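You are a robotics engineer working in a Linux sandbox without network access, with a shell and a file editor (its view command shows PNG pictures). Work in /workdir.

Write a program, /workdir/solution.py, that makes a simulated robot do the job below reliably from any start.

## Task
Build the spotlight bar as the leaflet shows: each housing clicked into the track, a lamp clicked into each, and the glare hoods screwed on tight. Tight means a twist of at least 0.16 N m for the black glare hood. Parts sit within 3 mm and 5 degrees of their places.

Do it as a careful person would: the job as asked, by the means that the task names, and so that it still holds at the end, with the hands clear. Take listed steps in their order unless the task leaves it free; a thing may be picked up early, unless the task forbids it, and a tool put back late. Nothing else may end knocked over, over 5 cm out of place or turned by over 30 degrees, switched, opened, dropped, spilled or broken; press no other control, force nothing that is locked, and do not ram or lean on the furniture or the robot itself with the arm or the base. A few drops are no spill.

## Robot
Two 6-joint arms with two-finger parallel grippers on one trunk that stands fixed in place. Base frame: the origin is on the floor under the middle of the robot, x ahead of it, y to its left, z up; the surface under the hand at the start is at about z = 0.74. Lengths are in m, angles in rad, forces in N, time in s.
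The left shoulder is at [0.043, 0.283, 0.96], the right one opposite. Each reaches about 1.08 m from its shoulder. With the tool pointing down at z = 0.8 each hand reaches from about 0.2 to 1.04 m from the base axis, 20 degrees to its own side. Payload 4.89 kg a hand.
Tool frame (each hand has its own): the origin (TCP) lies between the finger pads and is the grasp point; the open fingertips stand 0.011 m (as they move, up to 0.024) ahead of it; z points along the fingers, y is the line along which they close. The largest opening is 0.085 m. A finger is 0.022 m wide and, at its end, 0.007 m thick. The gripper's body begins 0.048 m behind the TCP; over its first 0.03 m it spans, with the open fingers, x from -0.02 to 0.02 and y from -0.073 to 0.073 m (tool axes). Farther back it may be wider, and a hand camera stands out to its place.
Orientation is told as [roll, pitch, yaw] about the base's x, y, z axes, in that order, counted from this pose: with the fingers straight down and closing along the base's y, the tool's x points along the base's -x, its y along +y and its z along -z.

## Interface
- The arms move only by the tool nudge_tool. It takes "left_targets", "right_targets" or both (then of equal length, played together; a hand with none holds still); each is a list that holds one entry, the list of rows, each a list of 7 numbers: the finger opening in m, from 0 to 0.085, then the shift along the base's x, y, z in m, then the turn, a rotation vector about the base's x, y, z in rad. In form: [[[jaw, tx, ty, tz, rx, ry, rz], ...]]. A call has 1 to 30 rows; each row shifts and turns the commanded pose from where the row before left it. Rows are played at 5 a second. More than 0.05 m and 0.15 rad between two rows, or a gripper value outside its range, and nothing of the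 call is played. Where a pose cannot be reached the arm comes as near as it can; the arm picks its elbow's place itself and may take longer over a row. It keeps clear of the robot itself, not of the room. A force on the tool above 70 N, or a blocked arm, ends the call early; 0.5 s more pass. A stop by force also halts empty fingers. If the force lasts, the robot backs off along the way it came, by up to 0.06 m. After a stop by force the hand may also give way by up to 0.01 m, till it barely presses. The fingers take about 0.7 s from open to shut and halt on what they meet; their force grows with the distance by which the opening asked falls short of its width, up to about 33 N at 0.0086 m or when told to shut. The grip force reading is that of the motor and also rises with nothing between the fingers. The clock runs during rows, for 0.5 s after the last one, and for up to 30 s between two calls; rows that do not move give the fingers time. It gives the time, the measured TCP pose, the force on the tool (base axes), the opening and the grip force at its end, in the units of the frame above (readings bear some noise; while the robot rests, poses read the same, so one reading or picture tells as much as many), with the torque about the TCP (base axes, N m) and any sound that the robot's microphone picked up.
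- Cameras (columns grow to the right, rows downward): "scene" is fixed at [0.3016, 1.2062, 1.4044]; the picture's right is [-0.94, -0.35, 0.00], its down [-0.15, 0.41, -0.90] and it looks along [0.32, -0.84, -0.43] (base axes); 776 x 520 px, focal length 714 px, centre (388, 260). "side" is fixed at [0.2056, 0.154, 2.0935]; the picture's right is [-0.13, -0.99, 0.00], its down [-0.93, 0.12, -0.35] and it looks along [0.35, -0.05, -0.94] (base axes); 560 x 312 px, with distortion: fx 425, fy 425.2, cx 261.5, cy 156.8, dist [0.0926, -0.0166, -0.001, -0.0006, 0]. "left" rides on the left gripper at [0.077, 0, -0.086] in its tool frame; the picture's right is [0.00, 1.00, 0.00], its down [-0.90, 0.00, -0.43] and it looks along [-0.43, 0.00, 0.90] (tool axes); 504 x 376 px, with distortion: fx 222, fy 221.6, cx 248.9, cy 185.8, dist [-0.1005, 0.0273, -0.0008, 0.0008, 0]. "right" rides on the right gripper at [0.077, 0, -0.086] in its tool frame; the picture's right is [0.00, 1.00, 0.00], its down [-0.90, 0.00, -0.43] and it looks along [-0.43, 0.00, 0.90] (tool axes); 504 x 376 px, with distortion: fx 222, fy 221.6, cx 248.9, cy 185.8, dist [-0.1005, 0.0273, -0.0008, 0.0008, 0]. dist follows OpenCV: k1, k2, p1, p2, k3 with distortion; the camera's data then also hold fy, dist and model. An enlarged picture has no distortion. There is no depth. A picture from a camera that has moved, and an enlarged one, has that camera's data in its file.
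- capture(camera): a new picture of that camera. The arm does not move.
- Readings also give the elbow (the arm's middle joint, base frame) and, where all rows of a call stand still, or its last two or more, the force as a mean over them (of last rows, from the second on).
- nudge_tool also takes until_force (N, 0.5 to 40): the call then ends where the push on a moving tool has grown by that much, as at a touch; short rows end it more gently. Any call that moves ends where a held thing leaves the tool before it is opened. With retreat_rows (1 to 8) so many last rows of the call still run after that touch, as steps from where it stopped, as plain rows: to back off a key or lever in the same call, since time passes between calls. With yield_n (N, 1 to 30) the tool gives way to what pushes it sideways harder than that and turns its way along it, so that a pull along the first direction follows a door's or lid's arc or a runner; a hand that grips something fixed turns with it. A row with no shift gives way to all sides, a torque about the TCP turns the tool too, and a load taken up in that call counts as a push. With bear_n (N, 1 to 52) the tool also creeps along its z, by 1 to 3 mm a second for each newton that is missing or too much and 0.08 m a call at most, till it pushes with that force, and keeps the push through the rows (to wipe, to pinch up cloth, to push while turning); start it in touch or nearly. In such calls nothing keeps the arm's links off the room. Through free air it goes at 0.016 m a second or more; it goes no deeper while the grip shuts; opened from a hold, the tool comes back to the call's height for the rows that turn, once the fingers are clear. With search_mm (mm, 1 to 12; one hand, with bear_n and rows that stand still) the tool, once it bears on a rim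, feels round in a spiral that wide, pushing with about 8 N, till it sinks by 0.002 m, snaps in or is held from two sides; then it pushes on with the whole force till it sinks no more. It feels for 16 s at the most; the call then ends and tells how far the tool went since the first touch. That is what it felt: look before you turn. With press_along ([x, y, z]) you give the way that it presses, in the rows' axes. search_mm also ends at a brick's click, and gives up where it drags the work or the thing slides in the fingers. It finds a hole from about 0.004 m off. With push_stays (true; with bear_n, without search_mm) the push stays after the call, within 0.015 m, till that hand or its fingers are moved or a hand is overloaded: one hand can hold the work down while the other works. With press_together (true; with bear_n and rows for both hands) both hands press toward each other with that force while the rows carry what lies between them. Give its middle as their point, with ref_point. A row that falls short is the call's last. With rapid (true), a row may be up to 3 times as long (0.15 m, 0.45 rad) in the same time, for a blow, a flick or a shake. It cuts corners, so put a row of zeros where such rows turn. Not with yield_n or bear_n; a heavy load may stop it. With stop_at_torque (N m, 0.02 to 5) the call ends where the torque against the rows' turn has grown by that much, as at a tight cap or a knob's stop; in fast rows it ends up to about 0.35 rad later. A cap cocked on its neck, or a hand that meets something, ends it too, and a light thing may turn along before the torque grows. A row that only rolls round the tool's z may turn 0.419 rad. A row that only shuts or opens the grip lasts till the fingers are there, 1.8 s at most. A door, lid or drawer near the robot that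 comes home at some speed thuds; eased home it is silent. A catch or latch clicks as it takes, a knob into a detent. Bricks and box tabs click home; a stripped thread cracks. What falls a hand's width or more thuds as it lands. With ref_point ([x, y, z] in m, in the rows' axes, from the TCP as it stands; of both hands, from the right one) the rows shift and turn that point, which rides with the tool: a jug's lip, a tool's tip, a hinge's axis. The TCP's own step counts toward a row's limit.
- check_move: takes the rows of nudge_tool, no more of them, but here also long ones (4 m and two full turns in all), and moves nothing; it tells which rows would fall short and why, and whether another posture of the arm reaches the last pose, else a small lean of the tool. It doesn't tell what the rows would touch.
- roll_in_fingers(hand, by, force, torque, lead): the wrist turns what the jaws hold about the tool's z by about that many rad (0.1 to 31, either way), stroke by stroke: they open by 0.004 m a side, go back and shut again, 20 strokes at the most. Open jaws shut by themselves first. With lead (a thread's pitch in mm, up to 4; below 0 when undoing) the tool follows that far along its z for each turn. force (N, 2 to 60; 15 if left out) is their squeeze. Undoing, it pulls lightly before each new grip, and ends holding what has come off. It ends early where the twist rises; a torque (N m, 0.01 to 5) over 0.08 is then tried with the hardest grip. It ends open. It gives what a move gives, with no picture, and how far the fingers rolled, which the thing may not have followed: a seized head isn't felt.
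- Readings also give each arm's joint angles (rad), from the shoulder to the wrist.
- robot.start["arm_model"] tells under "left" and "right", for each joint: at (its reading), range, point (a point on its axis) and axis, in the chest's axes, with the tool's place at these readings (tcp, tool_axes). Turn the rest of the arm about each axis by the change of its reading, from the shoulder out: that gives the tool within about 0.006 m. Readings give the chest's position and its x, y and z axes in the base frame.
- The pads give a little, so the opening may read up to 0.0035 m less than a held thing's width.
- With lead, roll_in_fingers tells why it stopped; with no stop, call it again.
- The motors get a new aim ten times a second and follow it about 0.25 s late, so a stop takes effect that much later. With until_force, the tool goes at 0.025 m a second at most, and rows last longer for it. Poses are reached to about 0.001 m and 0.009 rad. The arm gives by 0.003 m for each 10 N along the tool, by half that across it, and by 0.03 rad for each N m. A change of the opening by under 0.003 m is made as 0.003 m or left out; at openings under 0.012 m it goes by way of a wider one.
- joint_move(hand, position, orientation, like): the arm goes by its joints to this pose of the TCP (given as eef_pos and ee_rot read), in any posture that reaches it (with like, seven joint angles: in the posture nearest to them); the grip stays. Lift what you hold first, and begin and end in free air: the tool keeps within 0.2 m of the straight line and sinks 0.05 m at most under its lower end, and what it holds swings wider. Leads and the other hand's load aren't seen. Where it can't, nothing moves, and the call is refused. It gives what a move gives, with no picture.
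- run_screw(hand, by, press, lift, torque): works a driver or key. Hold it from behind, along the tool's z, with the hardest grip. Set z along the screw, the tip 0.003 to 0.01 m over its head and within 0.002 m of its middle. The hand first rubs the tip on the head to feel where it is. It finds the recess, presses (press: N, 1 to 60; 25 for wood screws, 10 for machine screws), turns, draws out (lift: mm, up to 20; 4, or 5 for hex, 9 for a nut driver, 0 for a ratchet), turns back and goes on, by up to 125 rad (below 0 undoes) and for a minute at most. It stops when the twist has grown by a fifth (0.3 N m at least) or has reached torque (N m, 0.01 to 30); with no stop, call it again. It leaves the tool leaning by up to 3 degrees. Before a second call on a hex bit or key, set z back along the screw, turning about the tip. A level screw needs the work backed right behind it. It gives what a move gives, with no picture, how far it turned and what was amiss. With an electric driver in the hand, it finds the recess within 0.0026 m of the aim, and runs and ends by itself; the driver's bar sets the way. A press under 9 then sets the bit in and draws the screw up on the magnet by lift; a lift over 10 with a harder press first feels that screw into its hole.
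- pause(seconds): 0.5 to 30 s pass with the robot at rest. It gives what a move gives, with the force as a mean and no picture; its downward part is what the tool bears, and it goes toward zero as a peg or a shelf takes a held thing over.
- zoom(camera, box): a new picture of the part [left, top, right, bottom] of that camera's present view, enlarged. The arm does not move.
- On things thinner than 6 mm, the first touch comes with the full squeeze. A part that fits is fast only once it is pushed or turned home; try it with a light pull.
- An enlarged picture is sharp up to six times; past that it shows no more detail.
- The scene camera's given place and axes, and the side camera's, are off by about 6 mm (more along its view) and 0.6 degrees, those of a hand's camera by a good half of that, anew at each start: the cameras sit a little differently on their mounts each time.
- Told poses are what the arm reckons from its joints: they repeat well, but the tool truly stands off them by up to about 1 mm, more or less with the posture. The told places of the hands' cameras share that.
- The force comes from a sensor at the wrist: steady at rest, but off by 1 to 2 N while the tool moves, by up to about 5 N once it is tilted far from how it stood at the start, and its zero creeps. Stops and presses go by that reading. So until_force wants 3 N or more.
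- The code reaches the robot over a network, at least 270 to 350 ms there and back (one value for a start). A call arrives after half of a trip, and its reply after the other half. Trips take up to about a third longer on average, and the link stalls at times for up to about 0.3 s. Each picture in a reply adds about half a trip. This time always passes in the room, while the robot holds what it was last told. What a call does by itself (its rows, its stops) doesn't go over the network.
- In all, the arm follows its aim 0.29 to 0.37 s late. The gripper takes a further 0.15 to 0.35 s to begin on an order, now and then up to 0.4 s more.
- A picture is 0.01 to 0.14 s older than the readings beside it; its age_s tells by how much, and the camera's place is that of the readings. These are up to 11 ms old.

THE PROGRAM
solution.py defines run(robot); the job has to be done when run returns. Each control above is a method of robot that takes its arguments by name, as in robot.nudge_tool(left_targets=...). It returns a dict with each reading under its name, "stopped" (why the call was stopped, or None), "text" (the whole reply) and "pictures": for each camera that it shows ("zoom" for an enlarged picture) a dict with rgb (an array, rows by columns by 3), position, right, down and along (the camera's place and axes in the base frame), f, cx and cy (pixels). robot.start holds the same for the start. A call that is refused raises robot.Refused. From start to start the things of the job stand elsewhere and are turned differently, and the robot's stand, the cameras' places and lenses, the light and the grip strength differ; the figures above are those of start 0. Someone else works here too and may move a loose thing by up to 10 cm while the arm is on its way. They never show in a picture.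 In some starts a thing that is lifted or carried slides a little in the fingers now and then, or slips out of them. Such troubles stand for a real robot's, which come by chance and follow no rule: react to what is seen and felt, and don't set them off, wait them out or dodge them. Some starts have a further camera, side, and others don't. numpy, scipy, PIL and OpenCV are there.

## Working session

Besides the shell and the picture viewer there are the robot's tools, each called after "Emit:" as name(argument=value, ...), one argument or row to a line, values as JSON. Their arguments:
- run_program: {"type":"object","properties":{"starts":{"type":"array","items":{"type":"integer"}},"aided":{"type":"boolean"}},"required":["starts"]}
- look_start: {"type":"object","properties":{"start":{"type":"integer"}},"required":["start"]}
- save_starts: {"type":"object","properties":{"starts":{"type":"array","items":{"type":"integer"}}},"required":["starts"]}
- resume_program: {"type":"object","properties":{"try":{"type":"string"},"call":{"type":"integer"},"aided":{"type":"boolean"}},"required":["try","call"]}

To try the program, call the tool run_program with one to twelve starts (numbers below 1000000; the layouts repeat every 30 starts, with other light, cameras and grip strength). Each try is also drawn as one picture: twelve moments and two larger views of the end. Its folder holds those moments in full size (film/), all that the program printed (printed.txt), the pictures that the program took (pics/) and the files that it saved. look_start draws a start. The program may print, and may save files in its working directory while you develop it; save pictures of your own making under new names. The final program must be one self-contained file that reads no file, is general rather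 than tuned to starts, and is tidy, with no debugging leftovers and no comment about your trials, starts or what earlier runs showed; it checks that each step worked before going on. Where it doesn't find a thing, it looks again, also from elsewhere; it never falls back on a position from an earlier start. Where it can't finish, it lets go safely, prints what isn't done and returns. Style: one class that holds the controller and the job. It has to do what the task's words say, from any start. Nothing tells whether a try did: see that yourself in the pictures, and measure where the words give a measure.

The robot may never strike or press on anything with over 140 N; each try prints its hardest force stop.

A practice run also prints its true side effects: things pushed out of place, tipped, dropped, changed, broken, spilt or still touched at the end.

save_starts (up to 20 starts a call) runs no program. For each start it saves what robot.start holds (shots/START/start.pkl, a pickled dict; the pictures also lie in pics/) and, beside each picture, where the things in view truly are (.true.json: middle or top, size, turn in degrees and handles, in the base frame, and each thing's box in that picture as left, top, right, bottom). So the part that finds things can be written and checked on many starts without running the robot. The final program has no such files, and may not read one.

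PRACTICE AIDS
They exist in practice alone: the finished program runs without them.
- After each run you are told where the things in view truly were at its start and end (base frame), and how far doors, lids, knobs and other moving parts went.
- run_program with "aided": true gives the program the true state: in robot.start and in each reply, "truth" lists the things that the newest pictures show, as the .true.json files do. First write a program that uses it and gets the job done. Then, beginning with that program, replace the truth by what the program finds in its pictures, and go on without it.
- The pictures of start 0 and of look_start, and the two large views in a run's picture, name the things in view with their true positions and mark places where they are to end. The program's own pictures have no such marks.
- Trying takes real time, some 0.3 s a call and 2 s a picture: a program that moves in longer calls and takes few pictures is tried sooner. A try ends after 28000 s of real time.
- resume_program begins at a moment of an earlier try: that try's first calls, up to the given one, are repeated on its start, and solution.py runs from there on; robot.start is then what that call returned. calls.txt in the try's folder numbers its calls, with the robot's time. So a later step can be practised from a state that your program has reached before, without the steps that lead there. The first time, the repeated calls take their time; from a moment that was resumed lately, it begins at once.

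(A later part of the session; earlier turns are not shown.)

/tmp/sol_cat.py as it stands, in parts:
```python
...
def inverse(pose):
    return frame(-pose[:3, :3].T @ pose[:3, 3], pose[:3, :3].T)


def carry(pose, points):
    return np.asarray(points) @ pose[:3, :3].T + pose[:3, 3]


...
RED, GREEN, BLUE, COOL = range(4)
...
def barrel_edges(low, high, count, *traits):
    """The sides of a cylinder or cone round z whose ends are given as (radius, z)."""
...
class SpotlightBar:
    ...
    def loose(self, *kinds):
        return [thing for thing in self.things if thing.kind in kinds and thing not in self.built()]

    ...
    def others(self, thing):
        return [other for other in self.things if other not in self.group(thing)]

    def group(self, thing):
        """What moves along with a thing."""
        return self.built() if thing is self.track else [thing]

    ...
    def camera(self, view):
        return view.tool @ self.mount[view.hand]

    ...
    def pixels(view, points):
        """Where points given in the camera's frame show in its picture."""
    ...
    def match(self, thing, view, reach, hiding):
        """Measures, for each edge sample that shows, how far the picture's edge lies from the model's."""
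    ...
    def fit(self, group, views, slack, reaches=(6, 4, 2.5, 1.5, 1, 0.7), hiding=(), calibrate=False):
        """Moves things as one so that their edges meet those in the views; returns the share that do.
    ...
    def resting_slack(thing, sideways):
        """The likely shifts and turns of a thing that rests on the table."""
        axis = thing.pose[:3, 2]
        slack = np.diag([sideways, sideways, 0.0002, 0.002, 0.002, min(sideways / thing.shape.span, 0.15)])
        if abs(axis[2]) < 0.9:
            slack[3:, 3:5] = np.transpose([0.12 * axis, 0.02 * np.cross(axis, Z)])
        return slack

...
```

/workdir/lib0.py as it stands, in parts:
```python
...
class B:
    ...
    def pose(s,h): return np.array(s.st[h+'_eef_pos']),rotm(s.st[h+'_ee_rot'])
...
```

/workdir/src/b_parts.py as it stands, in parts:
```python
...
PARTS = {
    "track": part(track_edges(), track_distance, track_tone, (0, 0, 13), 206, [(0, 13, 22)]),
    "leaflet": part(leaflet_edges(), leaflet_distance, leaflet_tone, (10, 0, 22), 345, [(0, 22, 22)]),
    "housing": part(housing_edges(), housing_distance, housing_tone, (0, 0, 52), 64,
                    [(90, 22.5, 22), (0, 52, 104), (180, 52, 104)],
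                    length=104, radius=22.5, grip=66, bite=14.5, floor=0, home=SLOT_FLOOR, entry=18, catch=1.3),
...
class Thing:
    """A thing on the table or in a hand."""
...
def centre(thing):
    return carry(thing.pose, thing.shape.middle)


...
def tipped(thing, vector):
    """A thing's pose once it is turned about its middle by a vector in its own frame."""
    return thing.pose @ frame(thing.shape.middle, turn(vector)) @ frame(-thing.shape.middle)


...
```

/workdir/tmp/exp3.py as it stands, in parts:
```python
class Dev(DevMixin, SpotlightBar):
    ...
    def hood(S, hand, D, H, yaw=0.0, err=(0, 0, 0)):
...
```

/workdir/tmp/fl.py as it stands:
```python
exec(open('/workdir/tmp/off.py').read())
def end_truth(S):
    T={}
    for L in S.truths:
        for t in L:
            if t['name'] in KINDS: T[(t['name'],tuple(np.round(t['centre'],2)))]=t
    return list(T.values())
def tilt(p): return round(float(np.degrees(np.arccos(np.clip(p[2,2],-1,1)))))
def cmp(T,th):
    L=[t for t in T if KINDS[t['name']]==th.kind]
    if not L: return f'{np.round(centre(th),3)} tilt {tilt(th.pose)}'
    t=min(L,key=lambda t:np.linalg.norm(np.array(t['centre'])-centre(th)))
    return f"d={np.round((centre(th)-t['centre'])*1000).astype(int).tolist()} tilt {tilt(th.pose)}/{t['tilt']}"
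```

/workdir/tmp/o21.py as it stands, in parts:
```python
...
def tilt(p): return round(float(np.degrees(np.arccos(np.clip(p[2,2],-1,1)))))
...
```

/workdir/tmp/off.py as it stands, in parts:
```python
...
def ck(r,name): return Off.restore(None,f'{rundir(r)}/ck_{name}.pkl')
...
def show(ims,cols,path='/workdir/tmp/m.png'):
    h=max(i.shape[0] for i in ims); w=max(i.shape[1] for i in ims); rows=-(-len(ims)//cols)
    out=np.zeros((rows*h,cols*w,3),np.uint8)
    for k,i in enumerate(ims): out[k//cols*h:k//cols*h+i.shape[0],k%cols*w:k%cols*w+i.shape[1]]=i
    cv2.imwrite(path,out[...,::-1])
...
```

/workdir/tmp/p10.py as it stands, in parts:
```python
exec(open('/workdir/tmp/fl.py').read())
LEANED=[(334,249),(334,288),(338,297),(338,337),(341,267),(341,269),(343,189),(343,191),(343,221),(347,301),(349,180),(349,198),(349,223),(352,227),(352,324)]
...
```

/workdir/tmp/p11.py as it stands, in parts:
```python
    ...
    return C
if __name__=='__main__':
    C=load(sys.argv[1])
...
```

```bash
cd /workdir; for r in 372 378 381; do grep -B9 -A6 "SET DOWN" runs/026_start$r/log.txt | tail -16 | cut -c1-120; echo; done; sed -n '/DROP hood 153/,$p' runs/026_start383/log.txt | grep -v "roll\|stock" | cut -c1-120 | head -70
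```

```text
[291] roll 0.05 total 18.53 twist 0.15 [ 0.5  0.3 -1.6]
[292] roll 0.05 total 18.58 twist 0.169 [-0.3  0.9  1.3]
[293] roll 0.05 total 18.63 twist 0.21 [0.1 0.2 1. ]
[294] roll 0.05 total 18.68 twist 0.26 [-0.4  0.3  1.1]
[296] PICK hood left 2.36 [0.8598 0.3184 0.7664] 0.067
[299] ribs 0.08 1.0
[299] ribs 0.15 1.0
[299] sight hood [1.0] [0.8591 0.3237 0.7627] 180
[299] sight hood [1.0] [0.8591 0.3237 0.7626] 180
[303] SET DOWN
[307] PICK hood left 0.79 [0.8191 0.2729 0.7704] 0.067
[310] ribs 2.87 1.0
[310] ribs 0.05 0.56
[310] ribs 0.04 0.76
[310] ribs 0.04 0.53
[310] sight hood [0.99] [0.8066 0.2667 0.7648] 88

[324] roll 0.05 total 18.68 twist 0.27 [0.  0.5 3.1]
[326] PICK hood right 0.0 [ 0.8265 -0.0267  0.778 ] 0.067
[330] ribs 0.68 0.99
[330] ribs 1.78 0.94
[330] PICK hood right -2.36 [ 0.8269 -0.033   0.7664] 0.067
[333] ribs 0.22 0.79
[333] ribs 0.29 0.96
[333] sight hood [0.93] [ 0.8276 -0.0273  0.7615] 180
[333] sight hood [0.96] [ 0.8276 -0.0271  0.7613] 180
[337] SET DOWN
[341] PICK hood left 0.79 [ 0.559  -0.0019  0.7704] 0.067
[345] ribs 0.08 0.81
[345] ribs 0.03 0.51
[345] ribs 1.32 1.0
[345] ribs 0.02 0.55
[345] PICK hood right 0.79 [0.5545 0.0254 0.7701] 0.067

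[311] roll 0.05 total 18.55 twist 0.17 [-0.1  0.3  2.7]
[312] roll 0.05 total 18.6 twist 0.19 [-0.5  0.5  2.8]
[313] roll 0.05 total 18.65 twist 0.23 [0.  0.4 2.8]
[314] roll 0.05 total 18.69 twist 0.26 [-0.5  0.6  2.7]
[316] PICK hood left 2.36 [0.5751 0.2192 0.7672] 0.067
[319] ribs 0.55 1.0
[319] ribs 0.22 1.0
[319] sight hood [1.0] [0.573  0.2144 0.7631] 180
[319] sight hood [1.0] [0.573  0.2144 0.7631] 180
[323] SET DOWN
[327] PICK hood left 0.79 [0.5675 0.1288 0.7711] 0.067
[330] ribs 2.9 0.81
[330] ribs 0.12 0.57
[330] ribs 0.03 0.59
[330] ribs 0.11 0.53
[330] sight hood [1.0] [0.5605 0.1395 0.7656] 92

DROP hood 153 [0.666 0.215 0.861]
[156] RECOVER
Looking again, since the hood has slipped out of the fingers.
[173] fallen hood [0.6698 0.1482 0.7645] tilt 89 False False 1.0 any
[173] PICK hood left 0.0 [0.7283 0.3362 0.7781] 0.067
[177] ribs 0.1 0.04
[177] ribs 0.09 0.04
[177] sight hood [0.04, 0.04] [0.7317 0.3356 0.7623] 0
[177] RECOVER
Looking again, since the hood isn't where it was.
[195] fallen hood [0.6725 0.3311 0.7627] tilt 0 False False 1.0 any
[195] PICK hood left 0.0 [0.646  0.0011 0.778 ] 0.067
[199] ribs 1.08 0.96
[199] ribs 0.46 0.9
[199] sight hood [0.98] [0.6458 0.001  0.7624] 0
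[199] sight hood [0.94] [0.6458 0.001  0.7623] 0
[199] sight hood [0.93] [0.6694 0.1497 0.7646] 91
[205] load hood [0.5 0.  0.9] [0.004 0.004 0.005] [0.94]
[206] bar [ 0.1  0.3 -0.5] 0.0009 share 0.87
[207] bar [ 0.3 -0.1  0. ] -0.0005 share 0.9
[209] left 4.9 [0.  0.6 0.6]
[211] TIGHTEN 1
[213] bar [-0.  -0.   0.3] -0.0009 share 0.81
[248] PICK hood left 0.0 [0.6725 0.3311 0.7785] 0.067
[251] ribs 1.33 0.94
[251] ribs 1.04 0.92
[251] sight hood [1.0] [0.6729 0.3306 0.7626] 0
[251] sight hood [0.96] [0.6692 0.149  0.7646] 90
[251] sight hood [1.0] [0.6729 0.3306 0.7626] 0
DROP hood 256 [0.689 0.309 0.841]
[259] RECOVER
Looking again, since the hood has slipped out of the fingers.
[277] fallen hood [0.7093 0.3171 0.7627] tilt 0 False False 1.0 any
[277] PICK hood left 0.0 [0.7093 0.3171 0.7784] 0.067
[281] ribs 1.67 0.96
[281] ribs 1.03 0.96
[281] sight hood [0.94] [0.7091 0.3164 0.7625] 0
[281] sight hood [0.99] [0.6691 0.1489 0.7646] 89
[281] sight hood [0.95] [0.7092 0.3164 0.7624] 0
[287] load hood [0.1 0.2 0.8] [-0.002  0.005 -0.016] [0.9, 0.87, 0.9, 0.53, 0.88, 0.75, 0.36, 0.61, 0.89, 0.34, 0.45, 0.
[288] bar [ 0.5 -0.4  0. ] 0.0009 share 0.89
[289] bar [ 0.1 -0.2 -0. ] -0.002 share 0.8
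[291] left 4.7 [0.6 0.4 0.7]
[293] TIGHTEN 0
[295] bar [-0.3  0.1  0. ] 0.0011 share 0.93
[332] PICK hood left 0.79 [0.6684 0.1621 0.7706] 0.067
[335] ribs 0.04 0.86
[335] ribs 0.24 0.49
[335] ribs 0.29 0.8
[335] ribs 0.2 0.53
[335] sight hood [1.0] [0.6694 0.1494 0.7646] 88
[335] sight hood [1.0] [0.6694 0.1494 0.7646] 88
[342] load hood [-0.1 -0.6  0.2] [ 0.004 -0.015 -0.188] [0.85, 0.85, 0.86, 0.4, 0.88, 0.78, 0.36, 0.79, 0.64, 0.33, 0.32
[343] bar [-0.3  0.4  0. ] -0.0046 share 0.88
[344] bar [ 0.2 -0.2 -0.2] 0.0018 share 0.91
[346] left 15.7 [1.3 1.4 1.8]
[347] left 15.7 [1.4 1.1 3.8]
[350] load hood [0.  0.1 0. ] [ 0.003 -0.006  0.227] [0.83, 0.84, 0.51, 0.32, 0.63, 0.78, 0.34, 0.68, 0.86, 0.49, 0.25, 
[351] bar [-0.3  0.5  0.1] -0.0036 share 0.9
[352] bar [ 0.2 -0.3 -0.2] 0.0022 share 0.95
[354] left 15.9 [0.9 2.3 2. ]
[355] left 15.8 [2.  1.2 2.2]
[358] load hood [-0.  0.  0.] [ 0.001 -0.001  0.168] [0.88, 0.82, 0.83, 0.33, 0.67, 0.73, 0.35, 0.71, 0.86, 0.26, 0.32, 
[359] bar [-0.1  0.3  0.2] -0.0022 share 0.91
[360] bar [ 0.2 -0.4 -0.2] 0.0028 share 0.96
[363] left 15.7 [1.6 1.1 1.7]
[364] left 15.6 [2.3 1.1 3.2]
[367] load hood [ 0. -0.  0.] [ 0.    -0.    -0.088] [0.88, 0.91, 0.84, 0.38, 0.55, 0.39, 0.38, 0.77, 0.64, 0.58, 0.32, 
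[368] bar [-0.   0.6 -0.1] -0.0029 share 0.88
[369] bar [ 0.2 -0.4 -0.2] 0.0032 share 0.94
```

```bash
cd /workdir; cat > tmp/p12.py <<'EOF'
exec(open('/workdir/tmp/fl.py').read())
def ribcases():
    out=[]
    for f in sorted(glob.glob('/workdir/runs/026*/log.txt')):
        L=open(f).read().splitlines(); d={}
        for l in L:
            if m:=re.match(r'\[(\d+)\] ribs (\S+) (\S+)',l): d.setdefault(int(m.group(1)),[]).append(m.group(2))
        out+=[(int(f[-11:-8]),n,v) for n,v in d.items()]
    return out
if __name__=='__main__':
  ims=[]
  for r,n,vals in ribcases()[int(sys.argv[1]):int(sys.argv[2])]:
    S=ck(r,f'v{n}'); v=S.last_view
    im=(255*(v.image/255.)**0.55).astype(np.uint8); h,w=im.shape[:2]
    im=cv2.resize(im[h//2-130:h//2+130,w//2-130:w//2+130],(260,260),interpolation=cv2.INTER_AREA)
    cv2.putText(im,f'{r} {n}',(3,14),0,0.5,(255,0,0),1); cv2.putText(im,' '.join(vals),(3,254),0,0.5,(255,0,0),1); ims.append(im)
  print(len(ribcases()),v.image.shape); show(ims,6)
EOF
python3 tmp/p12.py 0 24
```

```text
38 (376, 504, 3)
```

View /workdir/tmp/m.png

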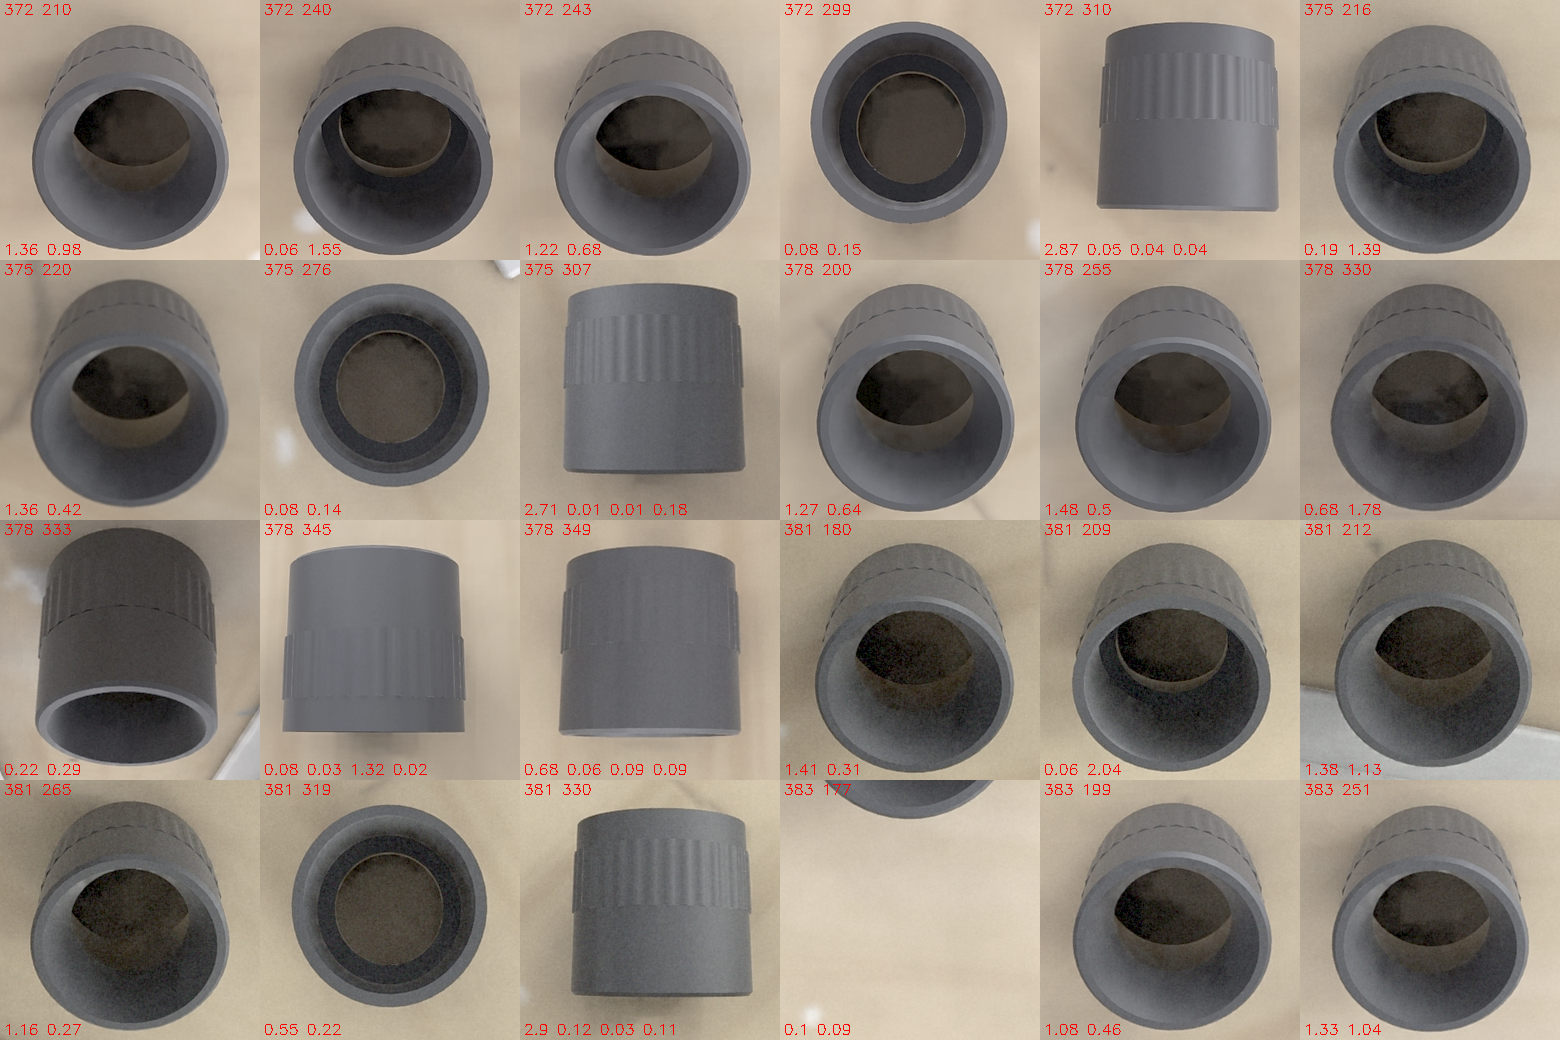

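```bash
cd /workdir; cat > tmp/p13.py <<'EOF'
exec(open('/workdir/tmp/p12.py').read().split("if __name__")[0])
BAND=SimpleNamespace(**{**vars(PARTS['hood']),'edges':np.vstack(barrel_edges((24,9),(24,19),10,-1,GREEN))})
def bulge(S,hood,view):
    pr=Thing('hood',hood.pose); pr.shape=BAND
    m=S.match(pr,view,0.002,S.others(hood))
    if not m: return np.nan,0
    o=m.offsets/np.linalg.norm(m.gradient,axis=1)*1000
    y=carry(inverse(S.camera(view)),m.points); side=np.cross(m.points-centre(pr),pr.pose[:3,2])@(S.camera(view)[:3,3]-centre(pr))>0
    return (np.median(o[side])+np.median(o[~side]))/2,len(o)
ims=[]
import warnings; warnings.simplefilter('ignore')
for r,n,vals in ribcases():
    S=ck(r,f'v{n}'); v=S.last_view
    cam=S.camera(v); 
    th=min(S.loose('hood'),key=lambda t:np.linalg.norm(S.pixels(v,carry(inverse(cam),centre(t)))-(252,188)))
    sh=S.fit([th],[v],S.resting_slack(th,0.006),(8,5,3,2,1),S.others(th))
    up=th.pose[2,:3]; a=bulge(S,th,v); keep=th.pose
    th.pose=tipped(th,up*np.pi if abs(up[2])<0.3 else np.pi*X); b=bulge(S,th,v); th.pose=keep
    print(r,n,'tilt',tilt(keep),f'{sh:.2f}',' '.join(vals),f'| {a[0]:.2f} {b[0]:.2f} d={a[0]-b[0]:.2f}',a[1],b[1])
EOF
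python3 tmp/p13.py; python3 tmp/p12.py 24 38
```

```text
372 210 tilt 0 0.96 1.36 0.98 | 0.44 -0.15 d=0.59 20 20
372 240 tilt 0 0.87 0.06 1.55 | 0.37 0.63 d=-0.26 20 20
372 243 tilt 0 0.95 1.22 0.68 | 0.47 0.09 d=0.38 20 20
372 299 tilt 180 1.00 0.08 0.15 | nan nan d=nan 0 0
372 310 tilt 88 1.00 2.87 0.05 0.04 0.04 | 0.64 0.07 d=0.58 20 20
375 216 tilt 0 0.86 0.19 1.39 | 0.46 0.59 d=-0.13 20 20
375 220 tilt 0 0.95 1.36 0.42 | 0.43 0.33 d=0.10 20 20
375 276 tilt 180 1.00 0.08 0.14 | nan nan d=nan 0 0
375 307 tilt 92 0.72 2.71 0.01 0.01 0.18 | 0.66 0.08 d=0.58 20 20
378 200 tilt 0 0.98 1.27 0.64 | 0.48 0.36 d=0.13 20 20
378 255 tilt 0 0.95 1.48 0.5 | 0.59 0.18 d=0.42 20 20
378 330 tilt 0 0.99 0.68 1.78 | 0.49 -0.24 d=0.73 20 20
378 333 tilt 180 0.79 0.22 0.29 | -0.05 0.50 d=-0.55 20 20
378 345 tilt 89 0.81 0.08 0.03 1.32 0.02 | 0.00 0.52 d=-0.52 20 20
378 349 tilt 89 0.99 0.68 0.06 0.09 0.09 | 0.53 -0.05 d=0.58 20 20
381 180 tilt 0 0.90 1.41 0.31 | 0.31 0.08 d=0.23 20 20
381 209 tilt 0 0.89 0.06 2.04 | 0.50 0.38 d=0.12 20 20
381 212 tilt 0 0.96 1.38 1.13 | 0.49 -0.04 d=0.53 20 20
381 265 tilt 0 0.95 1.16 0.27 | 0.55 0.45 d=0.10 20 20
381 319 tilt 180 1.00 0.55 0.22 | nan nan d=nan 0 0
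381 330 tilt 92 0.81 2.9 0.12 0.03 0.11 | 0.49 -0.11 d=0.60 20 20
383 177 tilt 0 0.04 0.1 0.09 | -0.39 -0.07 d=-0.32 20 20
383 199 tilt 0 0.96 1.08 0.46 | 0.54 0.40 d=0.13 20 20
383 251 tilt 0 0.94 1.33 1.04 | 0.35 0.02 d=0.33 20 20
383 281 tilt 0 0.96 1.67 1.03 | 0.33 -0.03 d=0.36 20 20
383 335 tilt 88 0.86 0.04 0.24 0.29 0.2 | 0.06 0.64 d=-0.58 20 20
383 465 tilt 0 0.83 0.1 1.67 | 0.16 0.63 d=-0.47 20 20
383 469 tilt 180 1.00 0.05 0.35 | nan nan d=nan 0 0
385 240 tilt 0 0.95 1.3 1.05 | 0.51 0.09 d=0.42 20 20
385 301 tilt 0 0.98 1.33 0.4 | 0.23 0.36 d=-0.13 20 20
385 376 tilt 0 0.96 0.93 0.6 | 0.30 0.30 d=0.00 20 20
387 172 tilt 0 0.95 0.62 0.6 | 0.45 0.18 d=0.27 20 20
387 200 tilt 0 0.96 1.72 0.15 | 0.30 0.41 d=-0.12 20 20
387 257 tilt 0 0.94 0.36 1.34 | 0.29 0.03 d=0.26 20 20
387 260 tilt 88 1.00 2.88 0.03 0.06 0.08 | 0.55 -0.04 d=0.59 20 20
387 320 tilt 180 0.75 0.02 1.4 | -0.14 0.37 d=-0.51 20 20
389 227 tilt 0 0.96 0.84 0.59 | 0.57 0.37 d=0.21 20 20
389 298 tilt 0 0.80 0.22 0.46 | 0.44 -0.16 d=0.60 20 20
38 (376, 504, 3)
```

View /workdir/tmp/m.png

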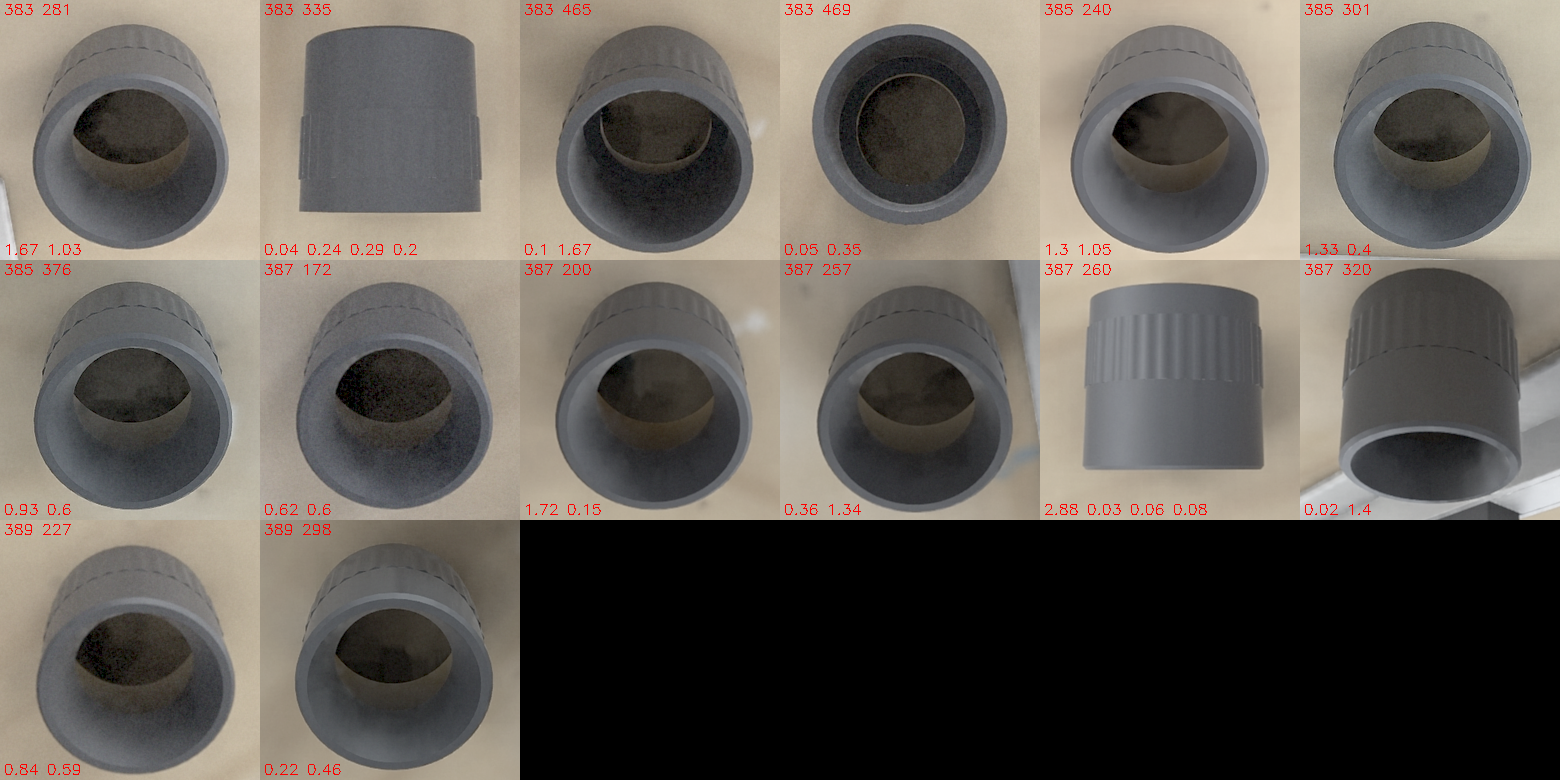

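```bash
cd /workdir; ls; wc -l src/*.py; cat mk.sh
```

```text
__pycache__
lib0.py
mk.sh
pics
runs
shots
solution.py
src
src_ctx3
src_ctx4
src_ctx5
start0
tmp
  136 src/a_head.py
  241 src/b_parts.py
  320 src/c_motion.py
  160 src/d_vision.py
  308 src/e_find.py
  166 src/f_plan.py
  430 src/g_job.py
 1761 total
#!/bin/sh
# mk.sh [tail-files]: build solution.py from src (plus the development harness and tails)
cd /workdir
if [ -n "$1" ]; then cat src/*.py tmp/devlib.py "$@" > solution.py; else cat src/*.py > solution.py; fi
python3 -m py_compile solution.py
```

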